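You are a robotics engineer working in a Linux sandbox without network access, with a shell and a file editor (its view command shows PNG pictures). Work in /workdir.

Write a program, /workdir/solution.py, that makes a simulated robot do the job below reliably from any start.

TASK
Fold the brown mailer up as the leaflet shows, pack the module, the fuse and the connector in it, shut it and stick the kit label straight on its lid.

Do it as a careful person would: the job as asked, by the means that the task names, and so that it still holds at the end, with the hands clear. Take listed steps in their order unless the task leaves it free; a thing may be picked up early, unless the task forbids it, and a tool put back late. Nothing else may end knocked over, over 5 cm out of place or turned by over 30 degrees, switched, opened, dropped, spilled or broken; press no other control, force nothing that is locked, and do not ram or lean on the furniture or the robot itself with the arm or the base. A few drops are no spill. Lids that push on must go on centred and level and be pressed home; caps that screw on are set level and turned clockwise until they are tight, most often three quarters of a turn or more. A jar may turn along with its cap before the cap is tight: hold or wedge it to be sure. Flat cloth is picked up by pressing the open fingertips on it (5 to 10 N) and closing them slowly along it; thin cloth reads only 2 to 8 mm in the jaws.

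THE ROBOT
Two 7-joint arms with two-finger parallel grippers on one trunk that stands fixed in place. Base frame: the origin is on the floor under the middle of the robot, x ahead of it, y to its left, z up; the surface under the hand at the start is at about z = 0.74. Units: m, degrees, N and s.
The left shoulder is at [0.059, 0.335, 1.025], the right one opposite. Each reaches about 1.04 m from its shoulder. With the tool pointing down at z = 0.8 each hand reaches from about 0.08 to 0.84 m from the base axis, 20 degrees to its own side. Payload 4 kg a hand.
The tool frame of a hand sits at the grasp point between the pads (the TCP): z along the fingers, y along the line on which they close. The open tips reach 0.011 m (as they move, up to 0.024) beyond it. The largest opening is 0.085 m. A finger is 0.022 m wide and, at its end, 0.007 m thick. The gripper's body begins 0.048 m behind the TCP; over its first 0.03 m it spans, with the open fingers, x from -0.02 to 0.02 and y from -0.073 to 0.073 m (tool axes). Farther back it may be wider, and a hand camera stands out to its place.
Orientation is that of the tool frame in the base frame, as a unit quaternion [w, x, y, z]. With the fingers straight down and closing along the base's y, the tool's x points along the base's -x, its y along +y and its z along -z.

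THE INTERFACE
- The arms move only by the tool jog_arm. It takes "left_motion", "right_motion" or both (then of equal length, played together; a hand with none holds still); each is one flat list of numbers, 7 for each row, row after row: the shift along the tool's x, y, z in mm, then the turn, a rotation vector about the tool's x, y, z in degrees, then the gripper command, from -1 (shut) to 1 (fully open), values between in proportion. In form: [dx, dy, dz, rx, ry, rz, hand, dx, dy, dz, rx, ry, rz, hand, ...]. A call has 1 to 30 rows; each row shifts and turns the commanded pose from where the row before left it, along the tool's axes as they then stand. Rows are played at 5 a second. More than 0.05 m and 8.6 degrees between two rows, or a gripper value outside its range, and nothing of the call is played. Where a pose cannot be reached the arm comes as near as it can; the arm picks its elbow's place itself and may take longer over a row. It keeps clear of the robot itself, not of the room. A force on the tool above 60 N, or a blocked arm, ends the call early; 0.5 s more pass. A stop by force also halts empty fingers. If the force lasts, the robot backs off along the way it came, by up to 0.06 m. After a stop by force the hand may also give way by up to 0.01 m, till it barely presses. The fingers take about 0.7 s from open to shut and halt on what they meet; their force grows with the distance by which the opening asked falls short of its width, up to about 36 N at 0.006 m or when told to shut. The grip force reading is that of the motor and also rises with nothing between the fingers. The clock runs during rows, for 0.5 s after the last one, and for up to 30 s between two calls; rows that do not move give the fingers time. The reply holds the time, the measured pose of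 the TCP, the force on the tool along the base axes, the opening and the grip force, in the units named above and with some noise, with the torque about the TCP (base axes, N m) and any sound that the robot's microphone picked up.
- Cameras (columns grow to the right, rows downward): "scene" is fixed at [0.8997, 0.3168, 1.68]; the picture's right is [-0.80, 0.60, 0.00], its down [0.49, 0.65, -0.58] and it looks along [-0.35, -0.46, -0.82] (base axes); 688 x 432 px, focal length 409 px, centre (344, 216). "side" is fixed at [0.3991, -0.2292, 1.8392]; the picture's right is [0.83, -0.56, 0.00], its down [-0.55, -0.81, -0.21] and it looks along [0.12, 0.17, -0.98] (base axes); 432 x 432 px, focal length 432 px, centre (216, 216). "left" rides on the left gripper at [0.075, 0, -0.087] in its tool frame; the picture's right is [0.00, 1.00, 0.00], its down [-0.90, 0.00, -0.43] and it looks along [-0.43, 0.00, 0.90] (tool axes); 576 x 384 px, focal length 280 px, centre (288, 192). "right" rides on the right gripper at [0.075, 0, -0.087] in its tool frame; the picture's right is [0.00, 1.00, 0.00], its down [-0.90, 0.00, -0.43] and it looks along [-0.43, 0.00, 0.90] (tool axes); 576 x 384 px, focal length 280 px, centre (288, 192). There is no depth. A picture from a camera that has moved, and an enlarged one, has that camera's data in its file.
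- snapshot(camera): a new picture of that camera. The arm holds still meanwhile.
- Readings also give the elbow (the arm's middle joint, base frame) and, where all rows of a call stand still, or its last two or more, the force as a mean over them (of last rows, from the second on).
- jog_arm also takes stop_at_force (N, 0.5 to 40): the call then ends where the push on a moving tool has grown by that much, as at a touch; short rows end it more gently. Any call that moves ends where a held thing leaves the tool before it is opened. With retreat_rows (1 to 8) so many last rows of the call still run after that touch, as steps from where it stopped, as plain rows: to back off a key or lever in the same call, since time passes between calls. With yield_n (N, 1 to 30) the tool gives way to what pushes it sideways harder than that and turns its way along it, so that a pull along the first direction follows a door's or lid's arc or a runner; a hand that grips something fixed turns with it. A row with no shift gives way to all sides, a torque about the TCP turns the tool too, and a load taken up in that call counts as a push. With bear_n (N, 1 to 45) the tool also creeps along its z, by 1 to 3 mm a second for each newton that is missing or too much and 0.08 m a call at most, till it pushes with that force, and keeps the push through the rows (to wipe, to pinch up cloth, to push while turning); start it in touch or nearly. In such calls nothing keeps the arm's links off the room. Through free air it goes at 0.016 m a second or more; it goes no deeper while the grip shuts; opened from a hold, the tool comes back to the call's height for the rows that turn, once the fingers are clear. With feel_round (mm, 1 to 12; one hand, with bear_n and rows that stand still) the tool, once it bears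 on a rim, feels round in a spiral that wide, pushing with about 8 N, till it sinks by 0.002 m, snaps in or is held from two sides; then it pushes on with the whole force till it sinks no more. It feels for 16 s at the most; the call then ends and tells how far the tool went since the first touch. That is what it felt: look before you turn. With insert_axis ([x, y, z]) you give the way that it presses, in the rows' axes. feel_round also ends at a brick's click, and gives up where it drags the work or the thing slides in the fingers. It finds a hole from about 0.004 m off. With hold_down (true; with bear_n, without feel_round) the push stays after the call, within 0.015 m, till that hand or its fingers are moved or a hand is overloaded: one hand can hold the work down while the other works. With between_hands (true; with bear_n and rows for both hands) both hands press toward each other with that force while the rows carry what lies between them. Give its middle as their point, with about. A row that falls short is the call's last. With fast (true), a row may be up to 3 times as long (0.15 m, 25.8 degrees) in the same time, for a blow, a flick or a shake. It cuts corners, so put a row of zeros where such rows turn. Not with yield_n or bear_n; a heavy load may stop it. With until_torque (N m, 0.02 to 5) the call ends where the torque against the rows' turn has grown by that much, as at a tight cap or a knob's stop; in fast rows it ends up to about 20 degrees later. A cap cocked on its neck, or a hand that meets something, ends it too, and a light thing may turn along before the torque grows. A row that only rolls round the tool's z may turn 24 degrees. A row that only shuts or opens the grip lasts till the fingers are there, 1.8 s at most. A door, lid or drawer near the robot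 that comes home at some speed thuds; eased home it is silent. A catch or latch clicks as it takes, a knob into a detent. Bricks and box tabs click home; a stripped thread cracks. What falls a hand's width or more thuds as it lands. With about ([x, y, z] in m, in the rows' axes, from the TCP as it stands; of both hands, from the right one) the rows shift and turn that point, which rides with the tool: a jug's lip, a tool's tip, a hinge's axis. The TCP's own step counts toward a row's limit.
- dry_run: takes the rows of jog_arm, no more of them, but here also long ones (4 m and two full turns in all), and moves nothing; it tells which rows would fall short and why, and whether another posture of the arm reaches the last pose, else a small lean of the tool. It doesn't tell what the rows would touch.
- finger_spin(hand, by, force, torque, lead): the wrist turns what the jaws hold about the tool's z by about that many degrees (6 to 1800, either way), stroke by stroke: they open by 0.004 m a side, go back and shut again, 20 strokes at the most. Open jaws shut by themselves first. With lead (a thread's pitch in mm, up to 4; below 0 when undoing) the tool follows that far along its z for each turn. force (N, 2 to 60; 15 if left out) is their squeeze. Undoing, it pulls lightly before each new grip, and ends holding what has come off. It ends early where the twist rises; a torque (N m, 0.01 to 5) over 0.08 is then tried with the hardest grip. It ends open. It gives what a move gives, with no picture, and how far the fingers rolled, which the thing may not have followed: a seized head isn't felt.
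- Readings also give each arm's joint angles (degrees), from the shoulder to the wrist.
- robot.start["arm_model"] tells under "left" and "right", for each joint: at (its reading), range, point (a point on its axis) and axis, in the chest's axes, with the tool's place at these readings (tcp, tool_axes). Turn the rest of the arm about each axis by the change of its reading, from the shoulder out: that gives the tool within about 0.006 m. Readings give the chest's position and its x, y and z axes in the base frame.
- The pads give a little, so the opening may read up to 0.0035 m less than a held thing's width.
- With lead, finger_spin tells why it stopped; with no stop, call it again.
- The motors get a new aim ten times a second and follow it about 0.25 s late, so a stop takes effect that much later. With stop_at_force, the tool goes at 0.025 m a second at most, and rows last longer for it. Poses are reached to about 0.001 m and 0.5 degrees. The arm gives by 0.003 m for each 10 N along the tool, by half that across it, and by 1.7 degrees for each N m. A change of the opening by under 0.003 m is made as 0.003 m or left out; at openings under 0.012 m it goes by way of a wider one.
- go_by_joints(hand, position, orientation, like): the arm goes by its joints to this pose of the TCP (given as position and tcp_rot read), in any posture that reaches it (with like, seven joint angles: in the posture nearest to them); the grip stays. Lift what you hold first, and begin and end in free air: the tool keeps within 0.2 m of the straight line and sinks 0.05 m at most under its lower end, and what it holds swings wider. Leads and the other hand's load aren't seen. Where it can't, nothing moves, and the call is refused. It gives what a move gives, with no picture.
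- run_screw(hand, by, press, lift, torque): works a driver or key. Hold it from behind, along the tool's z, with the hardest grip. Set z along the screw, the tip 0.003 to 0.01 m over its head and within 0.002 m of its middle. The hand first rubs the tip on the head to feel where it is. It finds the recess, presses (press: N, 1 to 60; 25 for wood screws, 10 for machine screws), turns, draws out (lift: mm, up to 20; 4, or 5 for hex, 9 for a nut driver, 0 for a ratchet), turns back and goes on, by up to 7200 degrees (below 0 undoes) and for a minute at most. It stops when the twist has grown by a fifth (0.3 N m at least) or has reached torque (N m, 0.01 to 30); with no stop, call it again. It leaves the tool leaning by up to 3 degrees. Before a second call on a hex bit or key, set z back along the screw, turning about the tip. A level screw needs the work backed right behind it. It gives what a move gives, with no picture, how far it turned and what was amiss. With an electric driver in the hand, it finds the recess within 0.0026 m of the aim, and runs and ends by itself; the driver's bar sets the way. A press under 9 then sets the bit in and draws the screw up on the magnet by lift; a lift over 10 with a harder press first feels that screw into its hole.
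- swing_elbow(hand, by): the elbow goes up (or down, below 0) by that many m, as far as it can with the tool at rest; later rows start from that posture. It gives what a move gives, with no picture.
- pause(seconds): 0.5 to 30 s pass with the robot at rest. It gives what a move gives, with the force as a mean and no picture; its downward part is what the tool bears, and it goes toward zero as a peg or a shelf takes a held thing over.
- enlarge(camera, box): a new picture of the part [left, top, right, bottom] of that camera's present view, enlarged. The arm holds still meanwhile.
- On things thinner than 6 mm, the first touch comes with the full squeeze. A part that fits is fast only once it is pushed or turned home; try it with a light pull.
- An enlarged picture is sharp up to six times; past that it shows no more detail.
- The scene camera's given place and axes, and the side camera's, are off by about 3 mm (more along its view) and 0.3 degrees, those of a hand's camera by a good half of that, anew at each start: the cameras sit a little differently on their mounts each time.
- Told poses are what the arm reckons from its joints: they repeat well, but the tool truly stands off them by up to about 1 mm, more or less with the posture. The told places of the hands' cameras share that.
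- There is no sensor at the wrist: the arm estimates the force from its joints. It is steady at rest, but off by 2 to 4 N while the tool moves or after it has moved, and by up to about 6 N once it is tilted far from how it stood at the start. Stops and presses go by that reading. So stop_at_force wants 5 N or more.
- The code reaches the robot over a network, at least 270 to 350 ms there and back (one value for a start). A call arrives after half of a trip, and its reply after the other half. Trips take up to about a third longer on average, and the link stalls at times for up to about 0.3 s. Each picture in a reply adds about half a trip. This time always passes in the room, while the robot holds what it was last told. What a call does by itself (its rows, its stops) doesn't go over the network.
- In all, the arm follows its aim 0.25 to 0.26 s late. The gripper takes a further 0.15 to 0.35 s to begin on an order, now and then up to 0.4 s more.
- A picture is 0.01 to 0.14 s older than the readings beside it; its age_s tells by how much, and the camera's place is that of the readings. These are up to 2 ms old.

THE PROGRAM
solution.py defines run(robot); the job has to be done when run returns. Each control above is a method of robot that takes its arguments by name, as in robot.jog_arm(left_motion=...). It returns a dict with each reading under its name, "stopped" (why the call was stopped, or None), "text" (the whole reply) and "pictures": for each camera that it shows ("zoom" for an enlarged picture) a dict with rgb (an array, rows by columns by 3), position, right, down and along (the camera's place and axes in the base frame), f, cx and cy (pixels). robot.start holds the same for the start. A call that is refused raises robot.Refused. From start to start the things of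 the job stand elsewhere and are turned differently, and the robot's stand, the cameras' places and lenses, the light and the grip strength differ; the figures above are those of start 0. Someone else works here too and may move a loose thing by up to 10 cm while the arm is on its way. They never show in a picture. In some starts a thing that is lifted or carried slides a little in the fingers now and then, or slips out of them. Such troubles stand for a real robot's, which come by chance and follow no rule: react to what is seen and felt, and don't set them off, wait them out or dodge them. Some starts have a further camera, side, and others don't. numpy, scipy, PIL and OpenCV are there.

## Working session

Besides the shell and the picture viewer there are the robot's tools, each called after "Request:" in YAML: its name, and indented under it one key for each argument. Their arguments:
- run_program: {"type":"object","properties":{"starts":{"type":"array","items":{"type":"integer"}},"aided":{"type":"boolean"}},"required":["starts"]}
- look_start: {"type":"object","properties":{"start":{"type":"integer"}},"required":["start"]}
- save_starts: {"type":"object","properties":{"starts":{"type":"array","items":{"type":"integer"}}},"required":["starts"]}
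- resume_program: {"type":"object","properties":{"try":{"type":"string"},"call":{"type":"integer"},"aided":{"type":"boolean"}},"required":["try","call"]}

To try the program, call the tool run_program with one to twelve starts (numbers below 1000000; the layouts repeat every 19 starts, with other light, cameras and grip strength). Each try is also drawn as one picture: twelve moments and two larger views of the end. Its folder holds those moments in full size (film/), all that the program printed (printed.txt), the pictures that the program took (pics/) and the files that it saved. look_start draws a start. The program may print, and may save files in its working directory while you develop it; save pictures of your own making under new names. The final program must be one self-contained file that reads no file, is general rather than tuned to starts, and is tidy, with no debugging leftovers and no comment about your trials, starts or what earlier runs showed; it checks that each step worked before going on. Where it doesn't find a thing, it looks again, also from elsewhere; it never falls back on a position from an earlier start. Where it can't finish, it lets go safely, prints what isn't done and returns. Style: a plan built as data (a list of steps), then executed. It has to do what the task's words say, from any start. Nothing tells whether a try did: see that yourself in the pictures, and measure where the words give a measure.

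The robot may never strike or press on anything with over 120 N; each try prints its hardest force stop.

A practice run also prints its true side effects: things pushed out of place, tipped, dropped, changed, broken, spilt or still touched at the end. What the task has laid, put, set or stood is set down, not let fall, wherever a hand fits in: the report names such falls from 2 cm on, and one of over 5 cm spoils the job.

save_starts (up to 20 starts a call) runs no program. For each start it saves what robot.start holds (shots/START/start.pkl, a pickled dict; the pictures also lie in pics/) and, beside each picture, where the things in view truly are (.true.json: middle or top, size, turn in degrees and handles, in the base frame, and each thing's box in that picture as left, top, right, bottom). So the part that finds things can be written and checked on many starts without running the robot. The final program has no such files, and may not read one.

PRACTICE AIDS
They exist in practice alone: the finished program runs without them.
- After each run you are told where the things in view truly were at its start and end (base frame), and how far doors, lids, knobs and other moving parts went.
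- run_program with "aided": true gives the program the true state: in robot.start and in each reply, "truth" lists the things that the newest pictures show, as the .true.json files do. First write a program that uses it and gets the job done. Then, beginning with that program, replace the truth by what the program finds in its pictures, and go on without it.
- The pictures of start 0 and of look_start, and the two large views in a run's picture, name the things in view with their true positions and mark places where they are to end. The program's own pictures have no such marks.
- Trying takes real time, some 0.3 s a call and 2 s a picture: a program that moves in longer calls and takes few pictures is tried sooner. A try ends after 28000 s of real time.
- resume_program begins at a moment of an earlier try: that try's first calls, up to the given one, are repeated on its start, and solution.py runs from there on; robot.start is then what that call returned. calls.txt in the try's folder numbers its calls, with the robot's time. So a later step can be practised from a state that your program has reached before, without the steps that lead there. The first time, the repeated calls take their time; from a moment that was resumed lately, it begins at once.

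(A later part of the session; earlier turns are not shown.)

View /workdir/tmp/sc0.png

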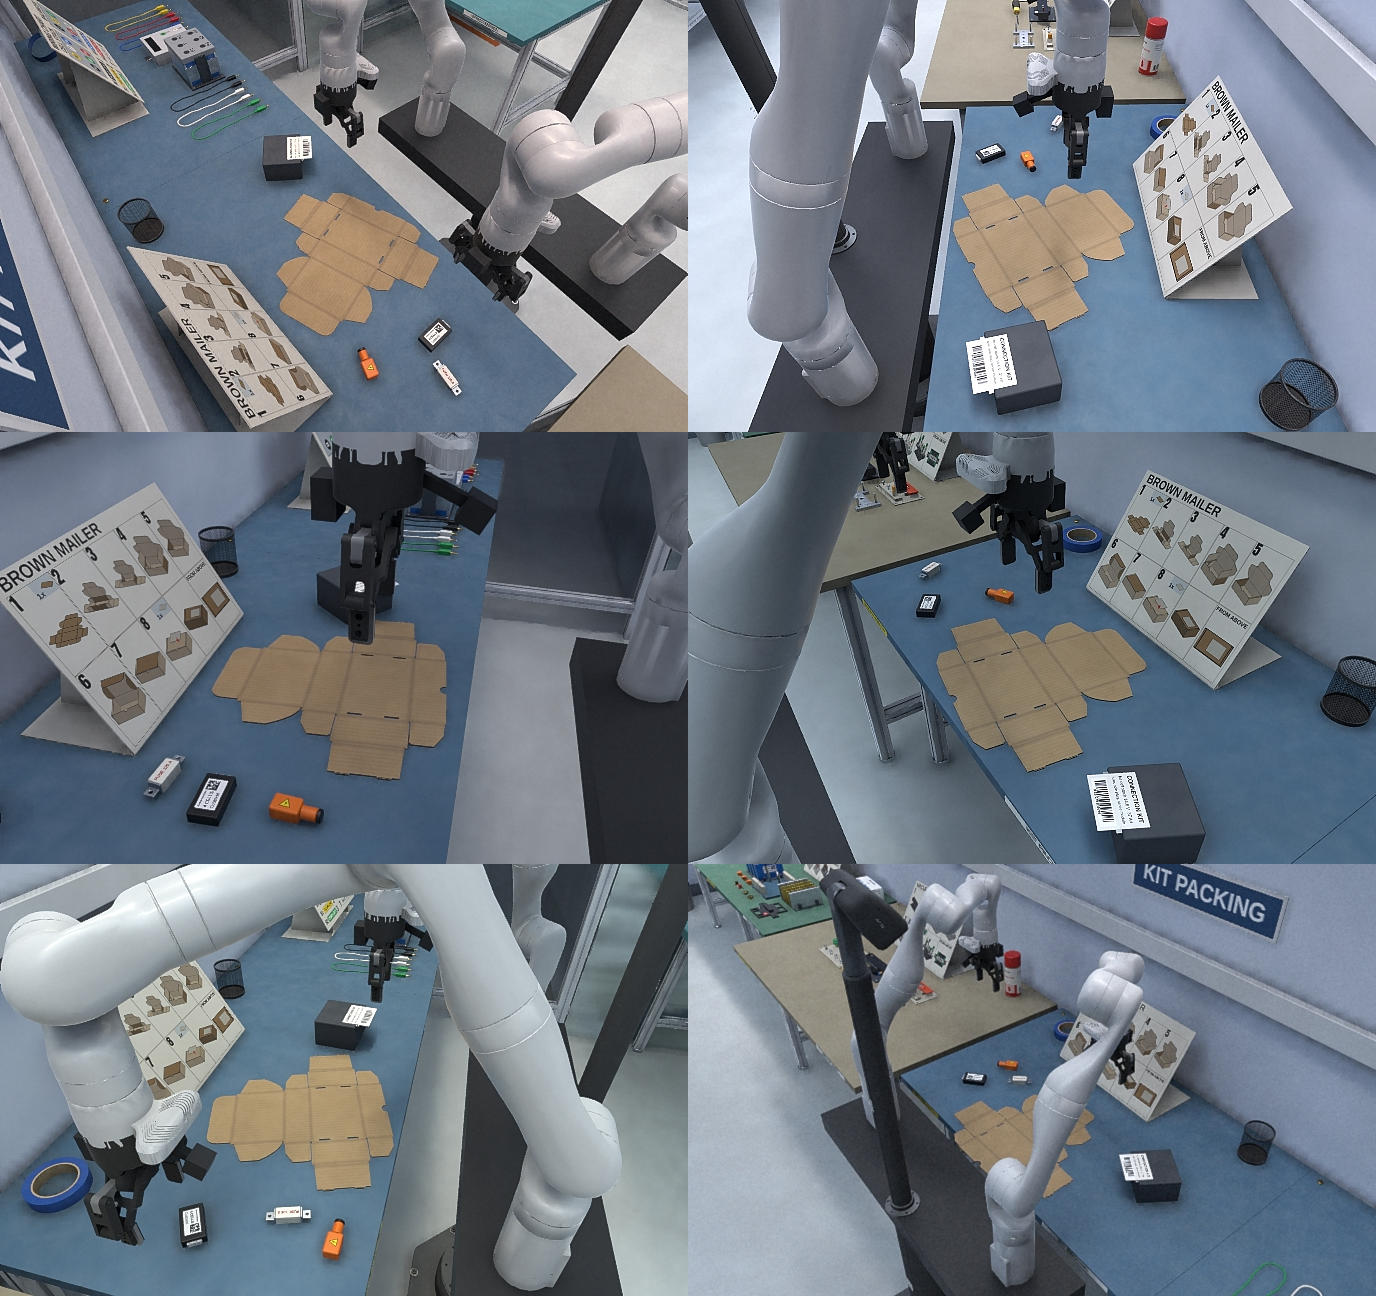

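View /workdir/tmp/sc6.png

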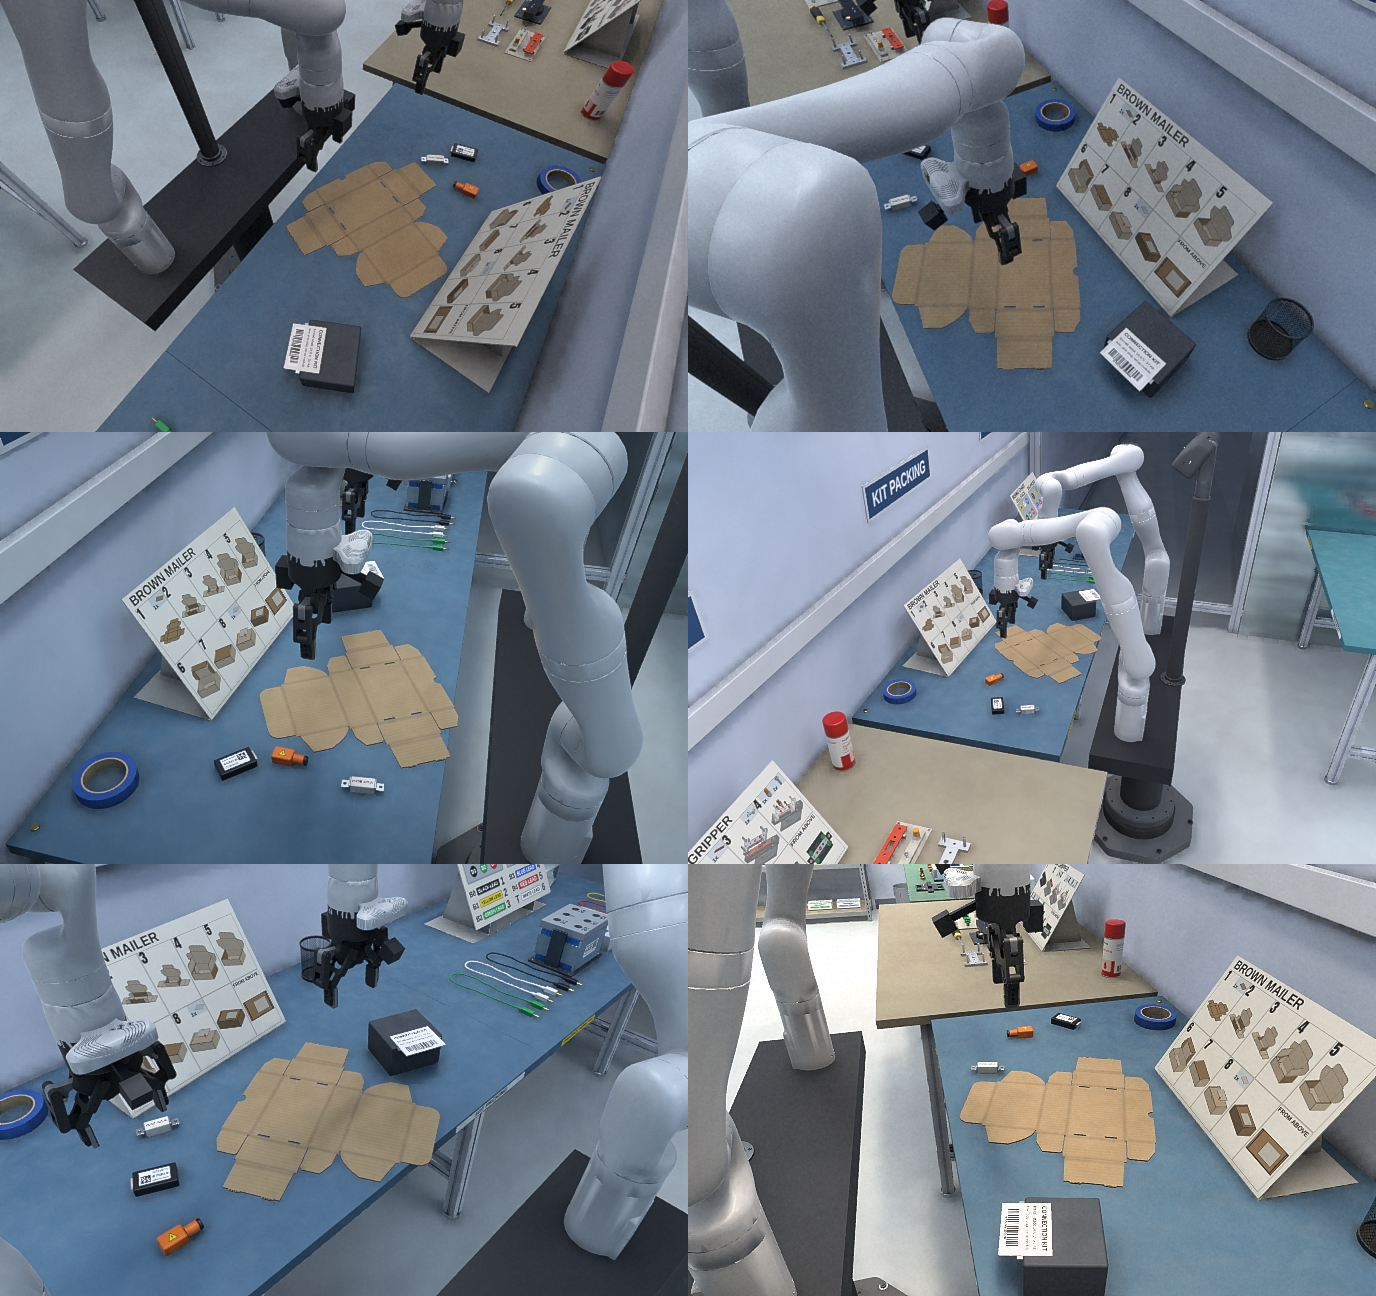

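View /workdir/tmp/sc12.png

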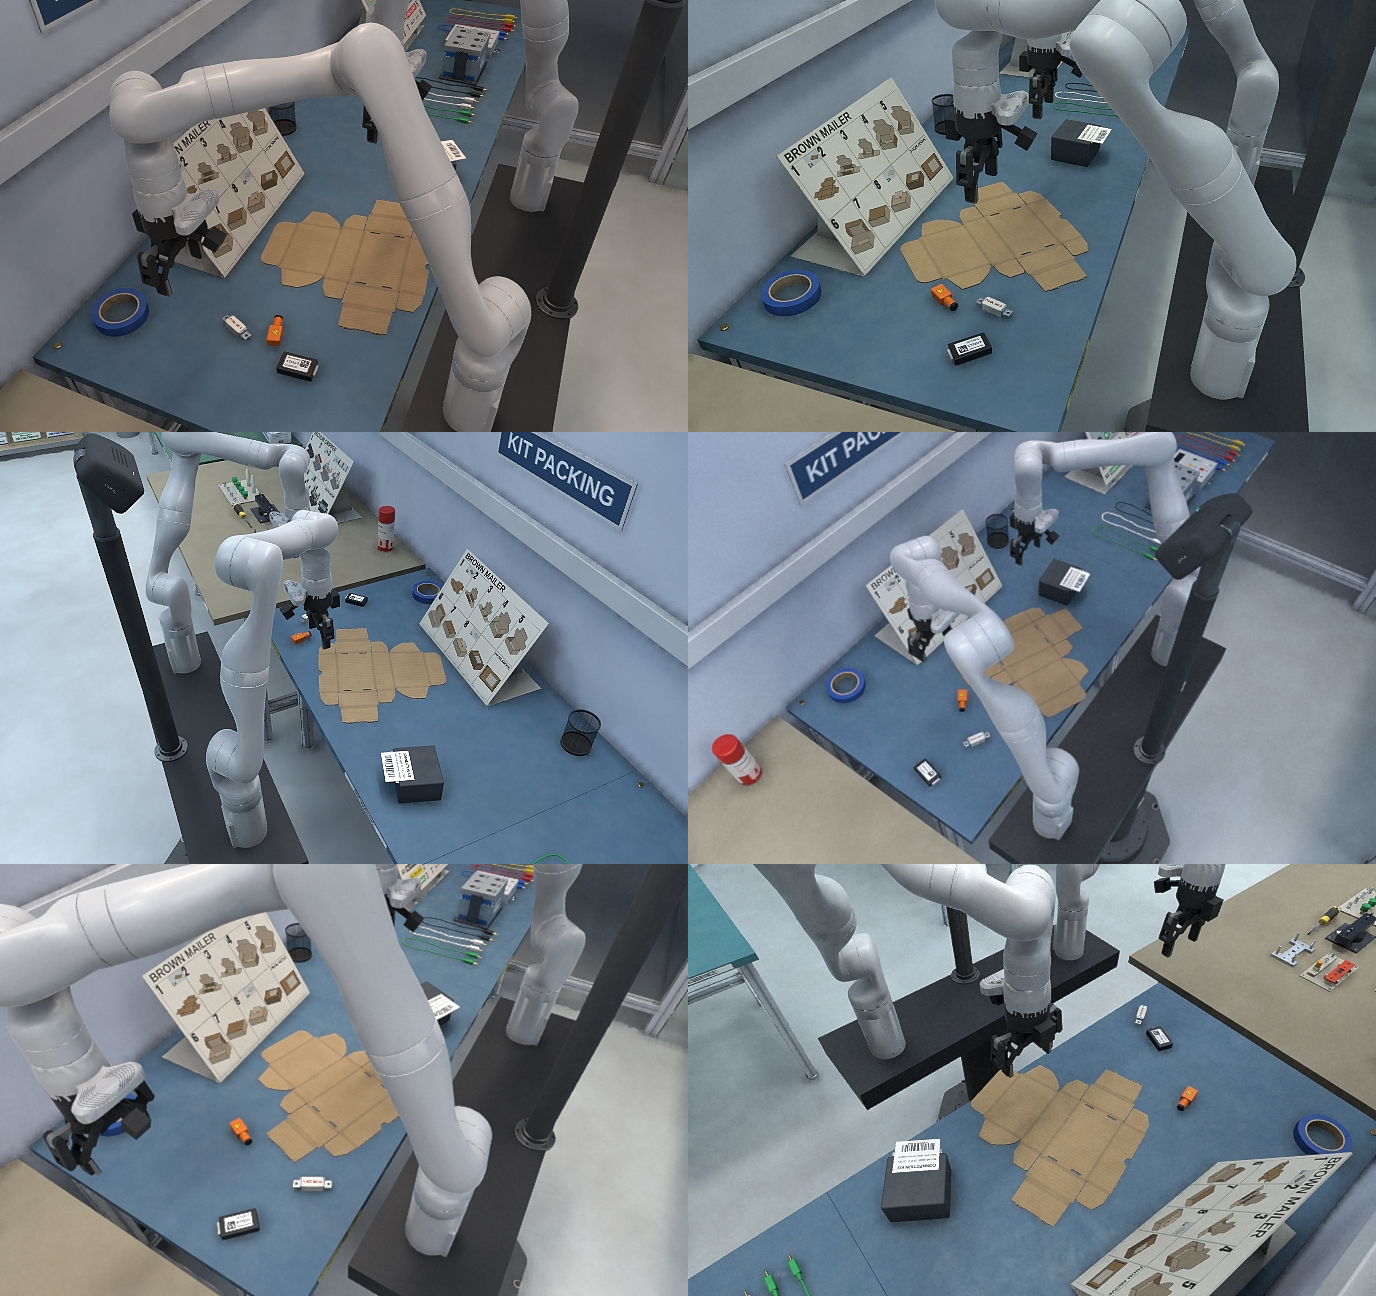

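```bash
cd /workdir; cat > solution.py <<'EOF'
import os, json, numpy as np
def run(robot):
    print(os.getcwd(), os.listdir('.'), __file__)
    try: print(os.listdir('/workdir'))
    except Exception as e: print(e)
    print([m for m in dir(robot) if not m.startswith('_')])
    print(json.dumps(robot.start.get('truth')))
    r=robot.enlarge(camera='scene', box=[400,30,600,260])
    r=robot.enlarge(camera='scene', box=[430,50,520,140])
    r=robot.enlarge(camera='scene', box=[490,80,590,180])
    r=robot.enlarge(camera='scene', box=[400,110,490,200])
    r=robot.enlarge(camera='scene', box=[455,150,555,250])
    r=robot.enlarge(camera='scene', box=[240,170,470,350])
    print(r['text'])
    print(json.dumps(r.get('truth')))
EOF
python3 - <<'EOF'
import json,glob,numpy as np
P={}
for i in range(19):
    T={}
    for f in glob.glob(f'/workdir/shots/{i}/pics/*.true.json'):
        for t in json.load(open(f))['things']: T[t['name']]=t
    m=T['brown mailer']; 
    ax=None
    a=np.radians(m['yaw']); R=np.array([[np.cos(a),-np.sin(a),0],[np.sin(a),np.cos(a),0],[0,0,1]])
    for n,t in T.items():
        if 'pivot' in t:
            f=lambda p:(R.T@(np.array(p)-m['centre']))*1000
            P.setdefault(n,[]).append(np.r_[f(t['centre']),f(t['pivot']),R.T@t['axis'],f(t['handles'][0]) if 'handles' in t else [0,0,0],t['shut_open']])
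np.set_printoptions(precision=1,suppress=True,linewidth=200)
for n in sorted(P): print(f'{n:36s}',len(P[n]),np.mean(P[n],0))
EOF
```

```text
brown mailer back wall               16 [-0.1 85.8  0.   0.1 56.6  0.   1.  -0.   0.   0.   0.   0.  90.   0. ]
brown mailer front wall              12 [ -0.2 -85.    0.   -0.3 -56.4   0.   -1.    0.    0.    0.    0.    0.   90.    0. ]
brown mailer left back ear           10 [-112.6   84.2    0.   -87.7   86.2    0.    -0.     1.     0.  -132.1   80.1    0.    90.     0. ]
brown mailer left front ear          6 [-112.7  -84.     0.   -87.5  -86.     0.    -0.     1.     0.  -132.   -80.2    0.    90.     0. ]
brown mailer left inner wall         10 [-184.2    0.8    0.  -155.7    0.5    0.     0.     1.     0.  -205.     0.9    0.    90.     0. ]
brown mailer left lid wing           8 [-100.8  170.3    0.   -79.6  167.8    0.     0.     1.     0.  -120.6  182.2    0.    90.     0. ]
brown mailer left outer wall         10 [-120.3   -0.1    0.   -91.    -0.     0.     0.     1.     0.     0.     0.     0.    90.     0. ]
brown mailer left wall top           11 [-152.5    0.3    0.  -148.9    0.3    0.     0.     1.     0.     0.     0.     0.    90.     0. ]
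brown mailer lid                     10 [ -0.  169.3   0.    0.  114.5   0.    1.   -0.    0.    0.    0.    0.   90.    0. ]
brown mailer right back ear          16 [112.5  84.1   0.   87.5  86.2   0.   -0.   -1.    0.  132.   80.2   0.   90.    0. ]
brown mailer right front ear         13 [112.1 -84.3   0.   87.1 -86.4   0.   -0.   -1.    0.  131.5 -80.4   0.   90.    0. ]
brown mailer right inner wall        15 [184.1   0.1   0.  155.6   0.1   0.   -0.   -1.    0.  204.8   0.    0.   90.    0. ]
brown mailer right lid wing          10 [100.9 170.5   0.   79.7 167.7   0.   -0.   -1.    0.  120.7 182.    0.   90.    0. ]
brown mailer right outer wall        12 [119.9  -0.1   0.   90.7  -0.    0.   -0.   -1.    0.    0.    0.    0.   90.    0. ]
brown mailer right wall top          13 [152.3   0.    0.  148.8  -0.    0.   -0.   -1.    0.    0.    0.    0.   90.    0. ]
brown mailer tuck flap               5 [ -0.4 249.8   0.   -0.2 224.2   0.    1.    0.    0.   -0.3 267.3   0.   90.    0. ]
```

Request:
run_program:
  starts: [3]
  aided: true

```text
start 3: the program ran to its end; ended at 3 s after 6 calls; force stops 0; side effects: none; picture: runs/002_start3/film.png
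truly, at the start (base frame, m): brown mailer middle [0.531, -0.097, 0.741], turned -99.0 degrees; module middle [0.51, 0.223, 0.749], turned 53.0 degrees; brown mailer inside top [0.535, -0.097, 0.743], turned -99.0 degrees; fuse middle [0.58, 0.363, 0.75], turned 25.0 degrees; connector middle [0.666, 0.168, 0.751], turned 119.0 degrees; kit label middle [0.495, -0.454, 0.815], turned -119.0 degrees; brown mailer right outer wall middle [0.512, -0.215, 0.741], turned to -0.0 degrees (shut 90.0, open 0.0); brown mailer right wall top middle [0.507, -0.247, 0.741], turned to 0.0 degrees (shut 90.0, open 0.0); brown mailer right inner wall middle [0.502, -0.279, 0.741], turned to 0.0 degrees (shut 90.0, open 0.0); brown mailer right front ear middle [0.43, -0.194, 0.741], turned to -0.0 degrees (shut 90.0, open 0.0); brown mailer right back ear middle [0.597, -0.221, 0.741], turned to 0.0 degrees (shut 90.0, open 0.0); brown mailer front wall middle [0.447, -0.083, 0.741], turned to 0.0 degrees (shut 90.0, open 0.0); brown mailer left inner wall middle [0.561, 0.085, 0.741], turned to 0.0 degrees (shut 90.0, open 0.0); brown mailer back wall middle [0.616, -0.11, 0.741], turned to -0.0 degrees (shut 90.0, open 0.0); brown mailer left wall top middle [0.556, 0.054, 0.741], turned to 0.0 degrees (shut 90.0, open 0.0); brown mailer right lid wing middle [0.684, -0.224, 0.741], turned to 0.0 degrees (shut 90.0, open 0.0)
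truly, at the end (base frame, m): brown mailer middle [0.531, -0.097, 0.741], turned -99.0 degrees; module middle [0.51, 0.223, 0.749], turned 53.0 degrees; brown mailer inside top [0.535, -0.097, 0.743], turned -99.0 degrees; fuse middle [0.58, 0.363, 0.75], turned 25.0 degrees; connector middle [0.666, 0.168, 0.751], turned 119.0 degrees; kit label middle [0.495, -0.454, 0.815], turned -119.0 degrees; brown mailer right outer wall middle [0.512, -0.215, 0.741], turned to -0.0 degrees (shut 90.0, open 0.0); brown mailer right wall top middle [0.507, -0.247, 0.741], turned to 0.0 degrees (shut 90.0, open 0.0); brown mailer right inner wall middle [0.502, -0.279, 0.741], turned to 0.0 degrees (shut 90.0, open 0.0); brown mailer right front ear middle [0.43, -0.194, 0.741], turned to -0.0 degrees (shut 90.0, open 0.0); brown mailer right back ear middle [0.597, -0.221, 0.741], turned to 0.0 degrees (shut 90.0, open 0.0); brown mailer front wall middle [0.447, -0.083, 0.741], turned to 0.0 degrees (shut 90.0, open 0.0); brown mailer left inner wall middle [0.561, 0.085, 0.741], turned to 0.0 degrees (shut 90.0, open 0.0); brown mailer back wall middle [0.616, -0.11, 0.741], turned to -0.0 degrees (shut 90.0, open 0.0); brown mailer left wall top middle [0.556, 0.054, 0.741], turned to 0.0 degrees (shut 90.0, open 0.0); brown mailer right lid wing middle [0.684, -0.224, 0.741], turned to 0.0 degrees (shut 90.0, open 0.0)
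truly, parts that move: brown mailer right outer wall turns from 90 (shut) to 0 (open) degrees: -0 at the start, -0 to -0 on the way, -0 at the end; brown mailer right wall top turns from 90 (shut) to 0 (open) degrees: 0 at the start, 0 to 0 on the way, 0 at the end; brown mailer right inner wall turns from 90 (shut) to 0 (open) degrees: 0 at the start, 0 to 0 on the way, 0 at the end; brown mailer right front ear turns from 90 (shut) to 0 (open) degrees: -0 at the start, -0 to -0 on the way, -0 at the end; brown mailer right back ear turns from 90 (shut) to 0 (open) degrees: 0 at the start, 0 to 0 on the way, 0 at the end; brown mailer front wall turns from 90 (shut) to 0 (open) degrees: 0 at the start, 0 to 0 on the way, 0 at the end; brown mailer left inner wall turns from 90 (shut) to 0 (open) degrees: 0 at the start, 0 to 0 on the way, 0 at the end; brown mailer back wall turns from 90 (shut) to 0 (open) degrees: -0 at the start, -0 to -0 on the way, -0 at the end
e": "fuse", "centre": [0.58, 0.363, 0.75], "size": [0.078, 0.022, 0.02], "yaw": 25.0, "tilt": 0, "foot_top_z": [0.74, 0.76]}, {"name": "connector", "centre": [0.666, 0.168, 0.751], "size": [0.068, 0.028, 0.022], "yaw": 119.0, "tilt": 0, "foot_top_z": [0.74, 0.762]}, {"name": "kit label", "centre": [0.495, -0.454, 0.815], "size": [0.09, 0.07, 0.0], "yaw": -119.0, "tilt": 0, "foot_top_z": [0.815, 0.816]}, {"name": "brown mailer right outer wall", "centre": [0.512, -0.215, 0.741], "moves": "turns", "axis": [-0.99, 0.16, 0.0], "pivot": [0.517, -0.186, 0.741], "now": -0.0, "shut_open": [90.0, 0.0]}, {"name": "brown mailer right wall top", "centre": [0.507, -0.247, 0.741], "moves": "turns", "axis": [-0.99, 0.16, 0.0], "pivot": [0.508, -0.244, 0.741], "now": 0.0, "shut_open": [90.0, 0.0]}, {"name": "brown mailer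 right inner wall", "centre": [0.502, -0.279, 0.741], "handles": [[0.499, -0.299, 0.741]], "moves": "turns", "axis": [-0.99, 0.16, 0.0], "pivot": [0.507, -0.25, 0.741], "now": 0.0, "shut_open": [90.0, 0.0]}, {"name": "brown mailer right front ear", "centre": [0.43, -0.194, 0.741], "handles": [[0.431, -0.214, 0.741]], "moves": "turns", "axis": [-0.99, 0.16, 0.0], "pivot": [0.432, -0.169, 0.741], "now": -0.0, "shut_open": [90.0, 0.0]}, {"name": "brown mailer right back ear", "centre": [0.597, -0.221, 0.741], "handles": [[0.59, -0.24, 0.741]], "moves": "turns", "axis": [-0.99, 0.16, 0.0], "pivot": [0.603, -0.197, 0.741], "now": 0.0, "shut_open": [90.0, 0.0]}, {"name": "brown mailer front wall", "centre": [0.447, -0.083, 0.741], "moves": "turns", "axis": [0.16, 0.99, 0.0], "pivot": [0.476, -0.088, 0.741], "now": 0.0, "shut_open": [90.0, 0.0]}, {"name": "brown mailer left inner wall", "centre": [0.561, 0.085, 0.741], "handles": [[0.564, 0.105, 0.741]], "moves": "turns", "axis": [0.99, -0.16, 0.0], "pivot": [0.556, 0.057, 0.741], "now": 0.0, "shut_open": [90.0, 0.0]}, {"name": "brown mailer back wall", "centre": [0.616, -0.11, 0.741], "moves": "turns", "axis": [-0.16, -0.99, 0.0], "pivot": [0.587, -0.106, 0.741], "now": -0.0, "shut_open": [90.0, 0.0]}, {"name": "brown mailer left wall top", "centre": [0.556, 0.054, 0.741], "moves": "turns", "axis": [0.99, -0.16, 0.0], "pivot": [0.555, 0.05, 0.741], "now": 0.0, "shut_open": [90.0, 0.0]}, {"name": "brown mailer right lid wing", "centre": [0.684, -0.224, 0.741], "handles": [[0.692, -0.245, 0.741]], "moves": "turns", "axis": [-0.99, 0.16, 0.0], "pivot": [0.684, -0.202, 0.741], "now": 0.0, "shut_open": [90.0, 0.0]}]
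```

```bash
cd /workdir; ls -R runs/002_start3; head -c 1200 runs/002_start3/printed.txt; cat runs/002_start3/calls.txt; python3 -c "
import cv2,glob,numpy as np
for f in sorted(glob.glob('runs/002_start3/pics/*.png')): print(f, cv2.imread(f).shape)
"
```

```text
runs/002_start3:
calls.txt
film
film.png
pics
printed.txt
solution.py

runs/002_start3/film:
00_0s.png
01_0s.png
02_0s.png
03_0s.png
04_0s.png
05_0s.png
06_3s.png
07_3s.png
08_3s.png
09_3s.png
10_3s.png
11_3s.png

runs/002_start3/pics:
000_left.json
000_left.png
000_right.json
000_right.png
000_scene.json
000_scene.png
000_side.json
000_side.png
001_zoom.json
001_zoom.png
002_zoom.json
002_zoom.png
003_zoom.json
003_zoom.png
004_zoom.json
004_zoom.png
005_zoom.json
005_zoom.png
006_zoom.json
006_zoom.png
/workdir/runs/002_start3 ['.link', 'solution.py', 'printed.txt', 'pics'] solution.py
['shots', 'solution.py', 'tmp', 'pics', 'start0', 'runs']
['Refused', 'start']
[{"name": "brown mailer", "centre": [0.531, -0.097, 0.741], "size": [0.181, 0.113, 0.003], "yaw": -99.0, "tilt": 0, "foot_top_z": [0.74, 0.743]}, {"name": "module", "centre": [0.51, 0.223, 0.749], "size": [0.076, 0.042, 0.018], "yaw": 53.0, "tilt": 0, "foot_top_z": [0.74, 0.758]}, {"name": "brown mailer inside", "top": [0.535, -0.097, 0.743], "size": [0.137, 0.086], "yaw": -99.0}, {"name": "fuse", "centre": [0.58, 0.363, 0.75], "size": [0.078, 0.022, 0.02], "yaw": 25.0, "tilt": 0, "foot_top_z": [0.74, 0.76]}, {"name": "connector", "centre": [0.666, 0.168, 0.751], "size": [0.068, 0.028, 0.022], "yaw": 119.0, "tilt": 0, "foot_top_z": [0.74, 0.762]}, {"name": "kit label", "centre": [0.495, -0.454, 0.815], "size": [0.09, 0.07, 0.0], "yaw": -119.0, "tilt": 0, "foot_top_z": [0.815, 0.816]}, {"name": "brown mailer right outer wall", "centre": [0.512, -0.215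, 0.741], "moves": "turns", "axis": [-0.99, 0.16, 0.0], "pivot": [0.517, -0.186, 0.741], "now": -0.0, "shut_open": [90.0, 0.0]}, {"name": "brown mailer right wall top", "cent1 0.2 s enlarge
2 0.7 s enlarge
3 1.1 s enlarge
4 1.6 s enlarge
5 2.0 s enlarge
6 2.5 s enlarge
runs/002_start3/pics/000_left.png (384, 576, 3)
runs/002_start3/pics/000_right.png (384, 576, 3)
runs/002_start3/pics/000_scene.png (432, 688, 3)
runs/002_start3/pics/000_side.png (432, 432, 3)
runs/002_start3/pics/001_zoom.png (432, 688, 3)
runs/002_start3/pics/002_zoom.png (432, 688, 3)
runs/002_start3/pics/003_zoom.png (432, 688, 3)
runs/002_start3/pics/004_zoom.png (432, 688, 3)
runs/002_start3/pics/005_zoom.png (432, 688, 3)
runs/002_start3/pics/006_zoom.png (432, 688, 3)
```

```bash
cd /workdir; cat > tmp/grid.py <<'EOF'
import sys,cv2,numpy as np
# usage: grid.py out ncols width files...
out=sys.argv[1]; nc=int(sys.argv[2]); w=int(sys.argv[3]); fs=sys.argv[4:]
ims=[]
for f in fs:
    im=cv2.imread(f); h=int(im.shape[0]*w/im.shape[1]); im=cv2.resize(im,(w,h),interpolation=cv2.INTER_AREA if w<im.shape[1] else cv2.INTER_CUBIC)
    cv2.putText(im,f.split('/')[-1][:-4],(3,12),0,0.45,(0,255,255),1); ims.append(im)
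H=max(i.shape[0] for i in ims)
ims=[np.pad(i,((0,H-i.shape[0]),(0,0),(0,0))) for i in ims]
while len(ims)%nc: ims.append(np.zeros_like(ims[0]))
cv2.imwrite(out,np.vstack([np.hstack(ims[j:j+nc]) for j in range(0,len(ims),nc)]))
EOF
python3 tmp/grid.py tmp/g.png 2 688 runs/002_start3/pics/00?_zoom.png
```

```text
(no output)
```

View /workdir/tmp/g.png

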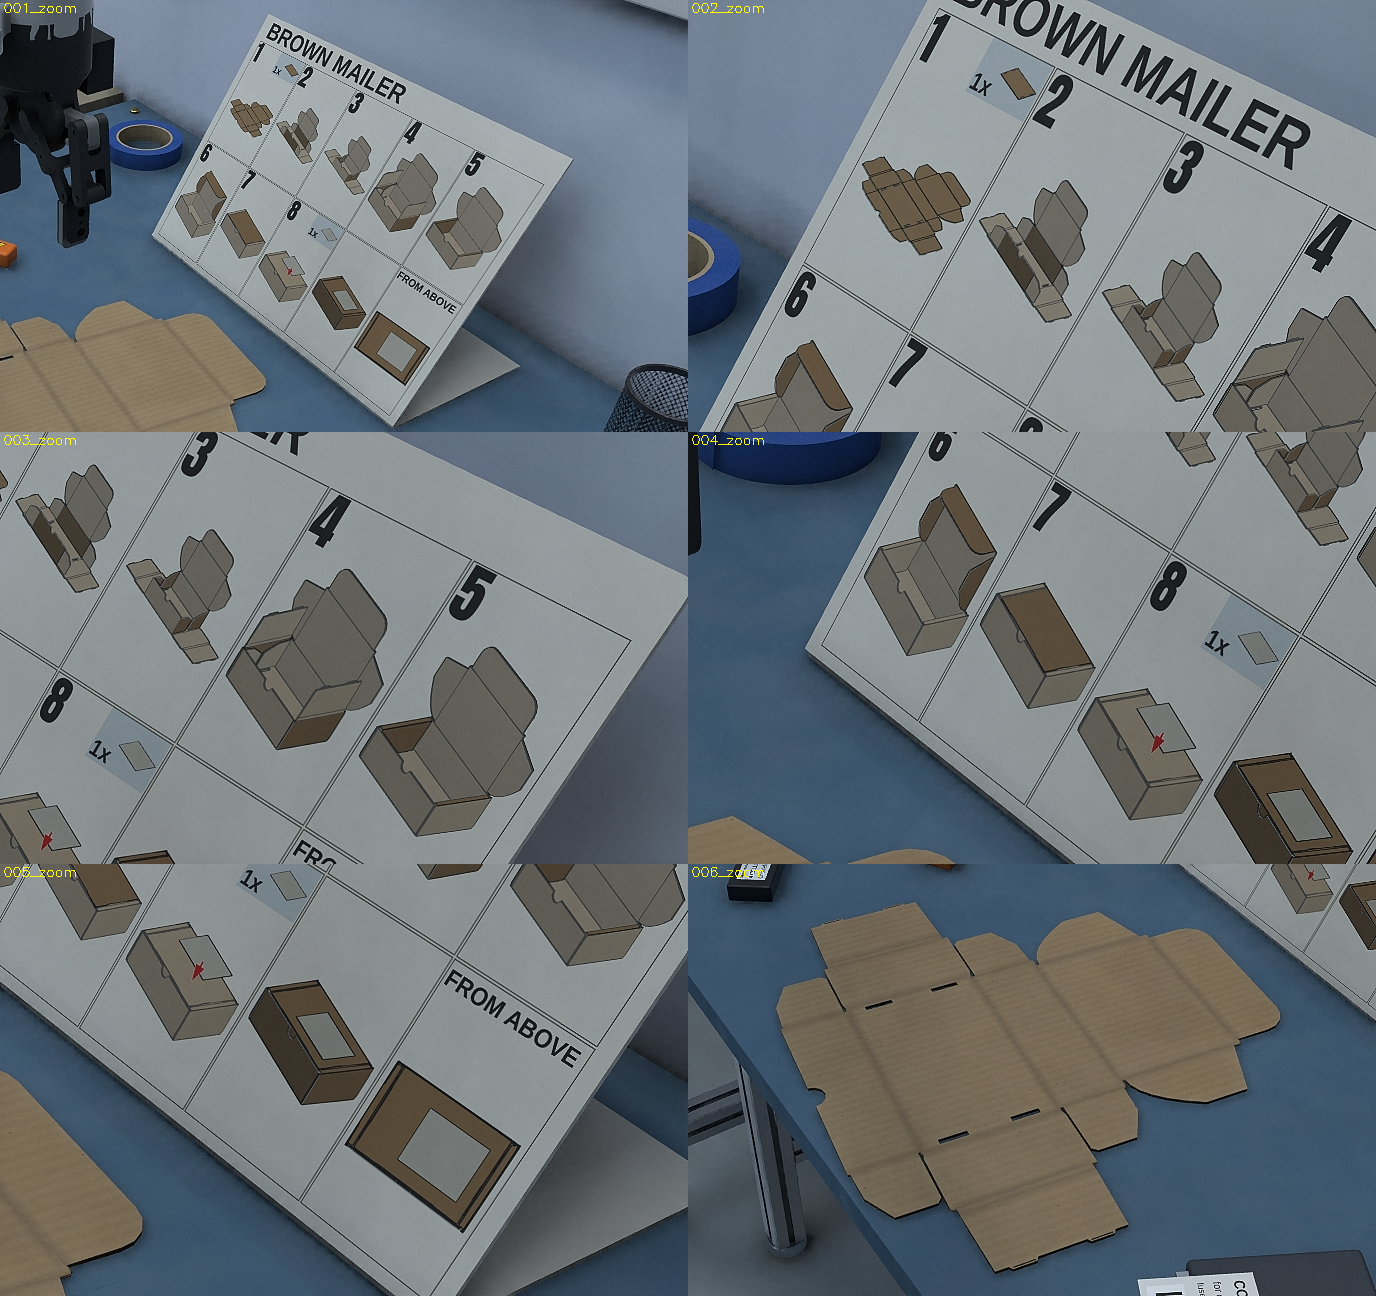

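```bash
cd /workdir; mkdir -p dev; cat > dev/lib.py <<'EOF'
import numpy as np, json, time
from scipy.spatial.transform import Rotation as Rot
np.set_printoptions(precision=4,suppress=True,linewidth=200)
def q2R(q): return Rot.from_quat([q[1],q[2],q[3],q[0]]).as_matrix()
def R2q(R):
    q=Rot.from_matrix(R).as_quat(); return [float(q[3]),float(q[0]),float(q[1]),float(q[2])]
def Rz(d): return Rot.from_euler('z',d,degrees=True).as_matrix()
def Rx(d): return Rot.from_euler('x',d,degrees=True).as_matrix()
def Ry(d): return Rot.from_euler('y',d,degrees=True).as_matrix()
def unit(v): v=np.asarray(v,float); return v/np.linalg.norm(v)
def frame(z,x):
    z=unit(z); x=np.asarray(x,float); x=unit(x-z*(x@z)); return np.c_[x,np.cross(z,x),z]
DOWN=np.diag([-1.,1,-1])
class Bot:
    def __init__(s,robot):
        s.r=robot; s.last=robot.start; s.truth={}
        s.cmd={h:s.meas(h) for h in('left','right')}
        s.grip={h:float(np.clip(s.last[h+'_finger_gap']/0.085*2-1,-1,1)) for h in('left','right')}
        s.note(robot.start)
    def note(s,r):
        if 'left_position' in r: s.last=r
        for t in r.get('truth',[]) or []: s.truth[t['name']]=t
        return r
    def meas(s,h): return np.array(s.last[h+'_position'],float),q2R(s.last[h+'_tcp_rot'])
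    def rows(s,h,way,step=0.03,turn=7,n=None):
        p,R=s.cmd[h]; g=s.grip[h]; out=[]
        for w in way:
            p1=p if w[0] is None else np.asarray(w[0],float); R1=R if w[1] is None else w[1]
            g1=w[2] if len(w)>2 and w[2] is not None else g
            rv=Rot.from_matrix(R.T@R1).as_rotvec()
            k=max(1,int(np.ceil(np.linalg.norm(p1-p)/step)),int(np.ceil(np.degrees(np.linalg.norm(rv))/turn)))
            if len(w)>3: k=max(k,w[3])
            for i in range(1,k+1): out.append((p+(p1-p)*i/k,R@Rot.from_rotvec(rv*i/k).as_matrix(),g1))
            p,R,g=p1,R1,g1
        return out
    def flat(s,h,poses):
        p,R=s.cmd[h]; out=[]
        for p1,R1,g in poses:
            out+=list(R.T@(p1-p)*1000)+list(np.degrees(Rot.from_matrix(R.T@R1).as_rotvec()))+[g]
            p,R=p1,R1
        return [float(x) for x in out]
    def go(s,left=None,right=None,step=0.03,turn=7,**kw):
        P={h:s.rows(h,w,step,turn) for h,w in(('left',left),('right',right)) if w}
        n=max(len(v) for v in P.values())
        for h in P: P[h]+= [P[h][-1]]*(n-len(P[h]))
        for i in range(0,n,30):
            r=s.note(s.r.jog_arm(**{h+'_motion':s.flat(h,P[h][i:i+30]) for h in P},**kw))
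            for h in P:
                p,R,g=P[h][i:i+30][-1]; s.cmd[h]=(p,R); s.grip[h]=g
            if r['stopped'] or 'bear_n' in kw:
                for h in P: s.cmd[h]=s.meas(h)
            if r['stopped']:
                print('STOPPED',r['stopped']); break
        return r
    def show(s,tag=''):
        r=s.last
        print(tag,'t',r['time_s'],*[f"| {h[0]} {np.array(r[h+'_position'])} err {np.round((s.meas(h)[0]-s.cmd[h][0])*1000,1)} F {np.array(r[h+'_force'])} gap {r[h+'_finger_gap']}" for h in('left','right')])
    def snap(s,c): return s.note(s.r.snapshot(camera=c))
    def zoom(s,c,box): return s.note(s.r.enlarge(camera=c,box=[int(b) for b in box]))
    def mailer(s):
        m=s.truth['brown mailer']; return np.array([m['centre'][0],m['centre'][1],0.74]),Rz(m['yaw'])
    def angles(s,r):
        print('   ',{t['name'][13:]:t['now'] for t in r.get('truth',[]) if 'now' in t},[(t['centre'],t['yaw'],t['tilt']) for t in r.get('truth',[]) if t['name']=='brown mailer'])
def proj(pic,P):
    d=np.asarray(P,float)-pic['position']; z=d@pic['along']
    return np.stack([pic['cx']+pic['f']*(d@pic['right'])/z,pic['cy']+pic['f']*(d@pic['down'])/z],-1)
def zoom_at(b,c,P,half):
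    pic=b.r.start['pictures'][c] if c in b.r.start['pictures'] else b.pics[c]
    u,v=proj(pic,P); H,W=pic['rgb'].shape[:2]; k=half*pic['f']/((np.asarray(P)-pic['position'])@pic['along'])
    return b.zoom(c,[max(0,u-k*W/H),max(0,v-k),min(W,u+k*W/H),min(H,v+k)])
EOF
cat > solution.py <<'EOF'
import sys; sys.path.insert(0,'/workdir/dev')
from lib import *
def run(robot):
    b=Bot(robot); O,M=b.mailer()
    W=lambda x,y,z:O+M@np.array([x,y,z])/1000
    # camera straight down over the blank
    Rc=frame([0,0,-1],M@[0,-1,0])@Ry(25.5)
    cam=np.array([0.075,0,-0.087])
    t=time.time()
    r=b.go(right=[(W(0,80,400)-Rc@cam,Rc)])
    print(time.time()-t); print(r['text']); print(r.keys(), r['pictures'].keys()); b.show()
    t=time.time(); r=b.snap('right'); print(time.time()-t); print(r['text']); print(r.keys()); b.angles(r)
    for box in ([130,30,310,150],[270,30,450,150],[130,120,310,240],[270,120,450,240],[190,220,390,350]):
        b.zoom('right',box)
    # look at left gripper from the right camera
    pL=np.array([0.45,0.22,0.92])
    b.go(left=[(pL,DOWN,-1)])
    Rc=frame([0,1,0],[0,0,1])@Ry(25.5)
    r=b.go(right=[(pL+[0,-0.33,0.06]-Rc@cam,Rc)]); b.show()
    b.snap('right'); b.zoom('right',[198,130,378,280])
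    b.go(left=[(pL,Rz(90)@DOWN,-1)])
    b.snap('right'); b.zoom('right',[198,130,378,280])
    for g in (-0.5,0,0.5,1):
        b.go(left=[(pL,Rz(90)@DOWN,g,6)]); b.show(g)
        b.zoom('right',[198,130,378,280])
    b.snap('right')
    print(robot.dry_run(left_motion=[0,0,-900,0,0,0,1]))
EOF
```

```text
(no output)
```

Request:
run_program:
  starts: [4]
  aided: true

```text
start 4: the program ran to its end; ended at 30 s after 24 calls; force stops 0; side effects: none; picture: runs/003_start4/film.png
truly, at the start (base frame, m): brown mailer middle [0.448, 0.055, 0.741], turned -71.0 degrees; module middle [0.611, 0.402, 0.749], turned 122.0 degrees; brown mailer inside top [0.452, 0.056, 0.743], turned -71.0 degrees; fuse middle [0.457, 0.342, 0.75], turned 18.0 degrees; connector middle [0.365, 0.367, 0.751], turned -89.0 degrees; kit label middle [0.461, -0.242, 0.815], turned -92.0 degrees; brown mailer front wall middle [0.368, 0.027, 0.741], turned to 0.0 degrees (shut 90.0, open 0.0); brown mailer right front ear middle [0.406, -0.079, 0.741], turned to -0.0 degrees (shut 90.0, open 0.0); brown mailer right outer wall middle [0.488, -0.058, 0.741], turned to -0.0 degrees (shut 90.0, open 0.0); brown mailer right wall top middle [0.499, -0.089, 0.741], turned to 0.0 degrees (shut 90.0, open 0.0); brown mailer right inner wall middle [0.509, -0.119, 0.741], turned to 0.0 degrees (shut 90.0, open 0.0); brown mailer left front ear middle [0.331, 0.133, 0.741], turned to -0.0 degrees (shut 90.0, open 0.0); brown mailer right back ear middle [0.565, -0.023, 0.741], turned to 0.0 degrees (shut 90.0, open 0.0); brown mailer back wall middle [0.529, 0.084, 0.741], turned to -0.0 degrees (shut 90.0, open 0.0); brown mailer left outer wall middle [0.408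, 0.168, 0.741], turned to -0.0 degrees (shut 90.0, open 0.0); label feeder middle [0.509, -0.244, 0.777], turned -92.0 degrees
truly, at the end (base frame, m): brown mailer middle [0.448, 0.055, 0.741], turned -71.0 degrees; module middle [0.611, 0.402, 0.749], turned 122.0 degrees; brown mailer inside top [0.452, 0.056, 0.743], turned -71.0 degrees; fuse middle [0.457, 0.342, 0.75], turned 18.0 degrees; connector middle [0.365, 0.367, 0.751], turned -89.0 degrees; kit label middle [0.461, -0.242, 0.815], turned -92.0 degrees; brown mailer left back ear middle [0.49, 0.189, 0.741], turned to 0.0 degrees (shut 90.0, open 0.0); brown mailer left wall top middle [0.398, 0.199, 0.741], turned to 0.0 degrees (shut 90.0, open 0.0); brown mailer left inner wall middle [0.387, 0.229, 0.741], turned to 0.0 degrees (shut 90.0, open 0.0); brown mailer left outer wall middle [0.408, 0.168, 0.741], turned to -0.0 degrees (shut 90.0, open 0.0); brown mailer front wall middle [0.368, 0.027, 0.741], turned to 0.0 degrees (shut 90.0, open 0.0); brown mailer right front ear middle [0.406, -0.079, 0.741], turned to -0.0 degrees (shut 90.0, open 0.0); brown mailer left lid wing middle [0.575, 0.207, 0.741], turned to 0.0 degrees (shut 90.0, open 0.0); brown mailer right outer wall middle [0.488, -0.058, 0.741], turned to -0.0 degrees (shut 90.0, open 0.0); brown mailer left front ear middle [0.331, 0.133, 0.741], turned to -0.0 degrees (shut 90.0, open 0.0); brown mailer right wall top middle [0.499, -0.089, 0.741], turned to 0.0 degrees (shut 90.0, open 0.0)
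truly, parts that move: brown mailer front wall turns from 90 (shut) to 0 (open) degrees: 0 at the start, 0 to 0 on the way, 0 at the end; brown mailer right front ear turns from 90 (shut) to 0 (open) degrees: -0 at the start, -0 to -0 on the way, -0 at the end; brown mailer right outer wall turns from 90 (shut) to 0 (open) degrees: -0 at the start, -0 to -0 on the way, -0 at the end; brown mailer right wall top turns from 90 (shut) to 0 (open) degrees: 0 at the start, 0 to 0 on the way, 0 at the end; brown mailer right inner wall turns from 90 (shut) to 0 (open) degrees: 0 at the start, 0 to 0 on the way, 0 at the end; brown mailer left front ear turns from 90 (shut) to 0 (open) degrees: -0 at the start, -0 to -0 on the way, -0 at the end; brown mailer right back ear turns from 90 (shut) to 0 (open) degrees: 0 at the start, 0 to 0 on the way, 0 at the end; brown mailer back wall turns from 90 (shut) to 0 (open) degrees: -0 at the start, -0 to -0 on the way, -0 at the end
fuse', 'centre': [0.457, 0.342, 0.75], 'size': [0.078, 0.022, 0.02], 'yaw': 18.0, 'tilt': 0, 'foot_top_z': [0.74, 0.76]}, {'name': 'connector', 'centre': [0.365, 0.367, 0.751], 'size': [0.068, 0.028, 0.022], 'yaw': -89.0, 'tilt': 0, 'foot_top_z': [0.74, 0.762]}, {'name': 'kit label', 'centre': [0.461, -0.242, 0.815], 'size': [0.09, 0.07, 0.0], 'yaw': -92.0, 'tilt': 0, 'foot_top_z': [0.815, 0.816]}, {'name': 'brown mailer left back ear', 'centre': [0.49, 0.189, 0.741], 'handles': [[0.48, 0.206, 0.741]], 'moves': 'turns', 'axis': [0.94, 0.33, 0.0], 'pivot': [0.501, 0.166, 0.741], 'now': 0.0, 'shut_open': [90.0, 0.0]}, {'name': 'brown mailer left wall top', 'centre': [0.398, 0.199, 0.741], 'moves': 'turns', 'axis': [0.94, 0.33, 0.0], 'pivot': [0.399, 0.195, 0.741], 'now': 0.0, 'shut_open': [90.0, 0.0]}, {'name':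 'brown mailer left inner wall', 'centre': [0.387, 0.229, 0.741], 'handles': [[0.38, 0.248, 0.741]], 'moves': 'turns', 'axis': [0.94, 0.33, 0.0], 'pivot': [0.397, 0.202, 0.741], 'now': 0.0, 'shut_open': [90.0, 0.0]}, {'name': 'brown mailer left outer wall', 'centre': [0.408, 0.168, 0.741], 'moves': 'turns', 'axis': [0.94, 0.33, 0.0], 'pivot': [0.418, 0.141, 0.741], 'now': -0.0, 'shut_open': [90.0, 0.0]}, {'name': 'brown mailer front wall', 'centre': [0.368, 0.027, 0.741], 'moves': 'turns', 'axis': [-0.33, 0.94, 0.0], 'pivot': [0.395, 0.036, 0.741], 'now': 0.0, 'shut_open': [90.0, 0.0]}, {'name': 'brown mailer right front ear', 'centre': [0.406, -0.079, 0.741], 'handles': [[0.416, -0.096, 0.741]], 'moves': 'turns', 'axis': [-0.94, -0.33, 0.0], 'pivot': [0.396, -0.056, 0.741], 'now': -0.0, 'shut_open': [90.0, 0.0]}, {'name': 'brown mailer left lid wing', 'centre': [0.575, 0.207, 0.741], 'handles': [[0.58, 0.229, 0.741]], 'moves': 'turns', 'axis': [0.94, 0.33, 0.0], 'pivot': [0.58, 0.186, 0.741], 'now': 0.0, 'shut_open': [90.0, 0.0]}, {'name': 'brown mailer right outer wall', 'centre': [0.488, -0.058, 0.741], 'moves': 'turns', 'axis': [-0.94, -0.33, 0.0], 'pivot': [0.478, -0.031, 0.741], 'now': -0.0, 'shut_open': [90.0, 0.0]}, {'name': 'brown mailer left front ear', 'centre': [0.331, 0.133, 0.741], 'handles': [[0.329, 0.153, 0.741]], 'moves': 'turns', 'axis': [0.94, 0.33, 0.0], 'pivot': [0.338, 0.109, 0.741], 'now': -0.0, 'shut_open': [90.0, 0.0]}, {'name': 'brown mailer right wall top', 'centre': [0.499, -0.089, 0.741], 'moves': 'turns', 'axis': [-0.94, -0.33, 0.0], 'pivot': [0.498, -0.085, 0.741], 'now': 0.0, 'shut_open': [90.0, 0.0]}], 'pictures': {}}
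```

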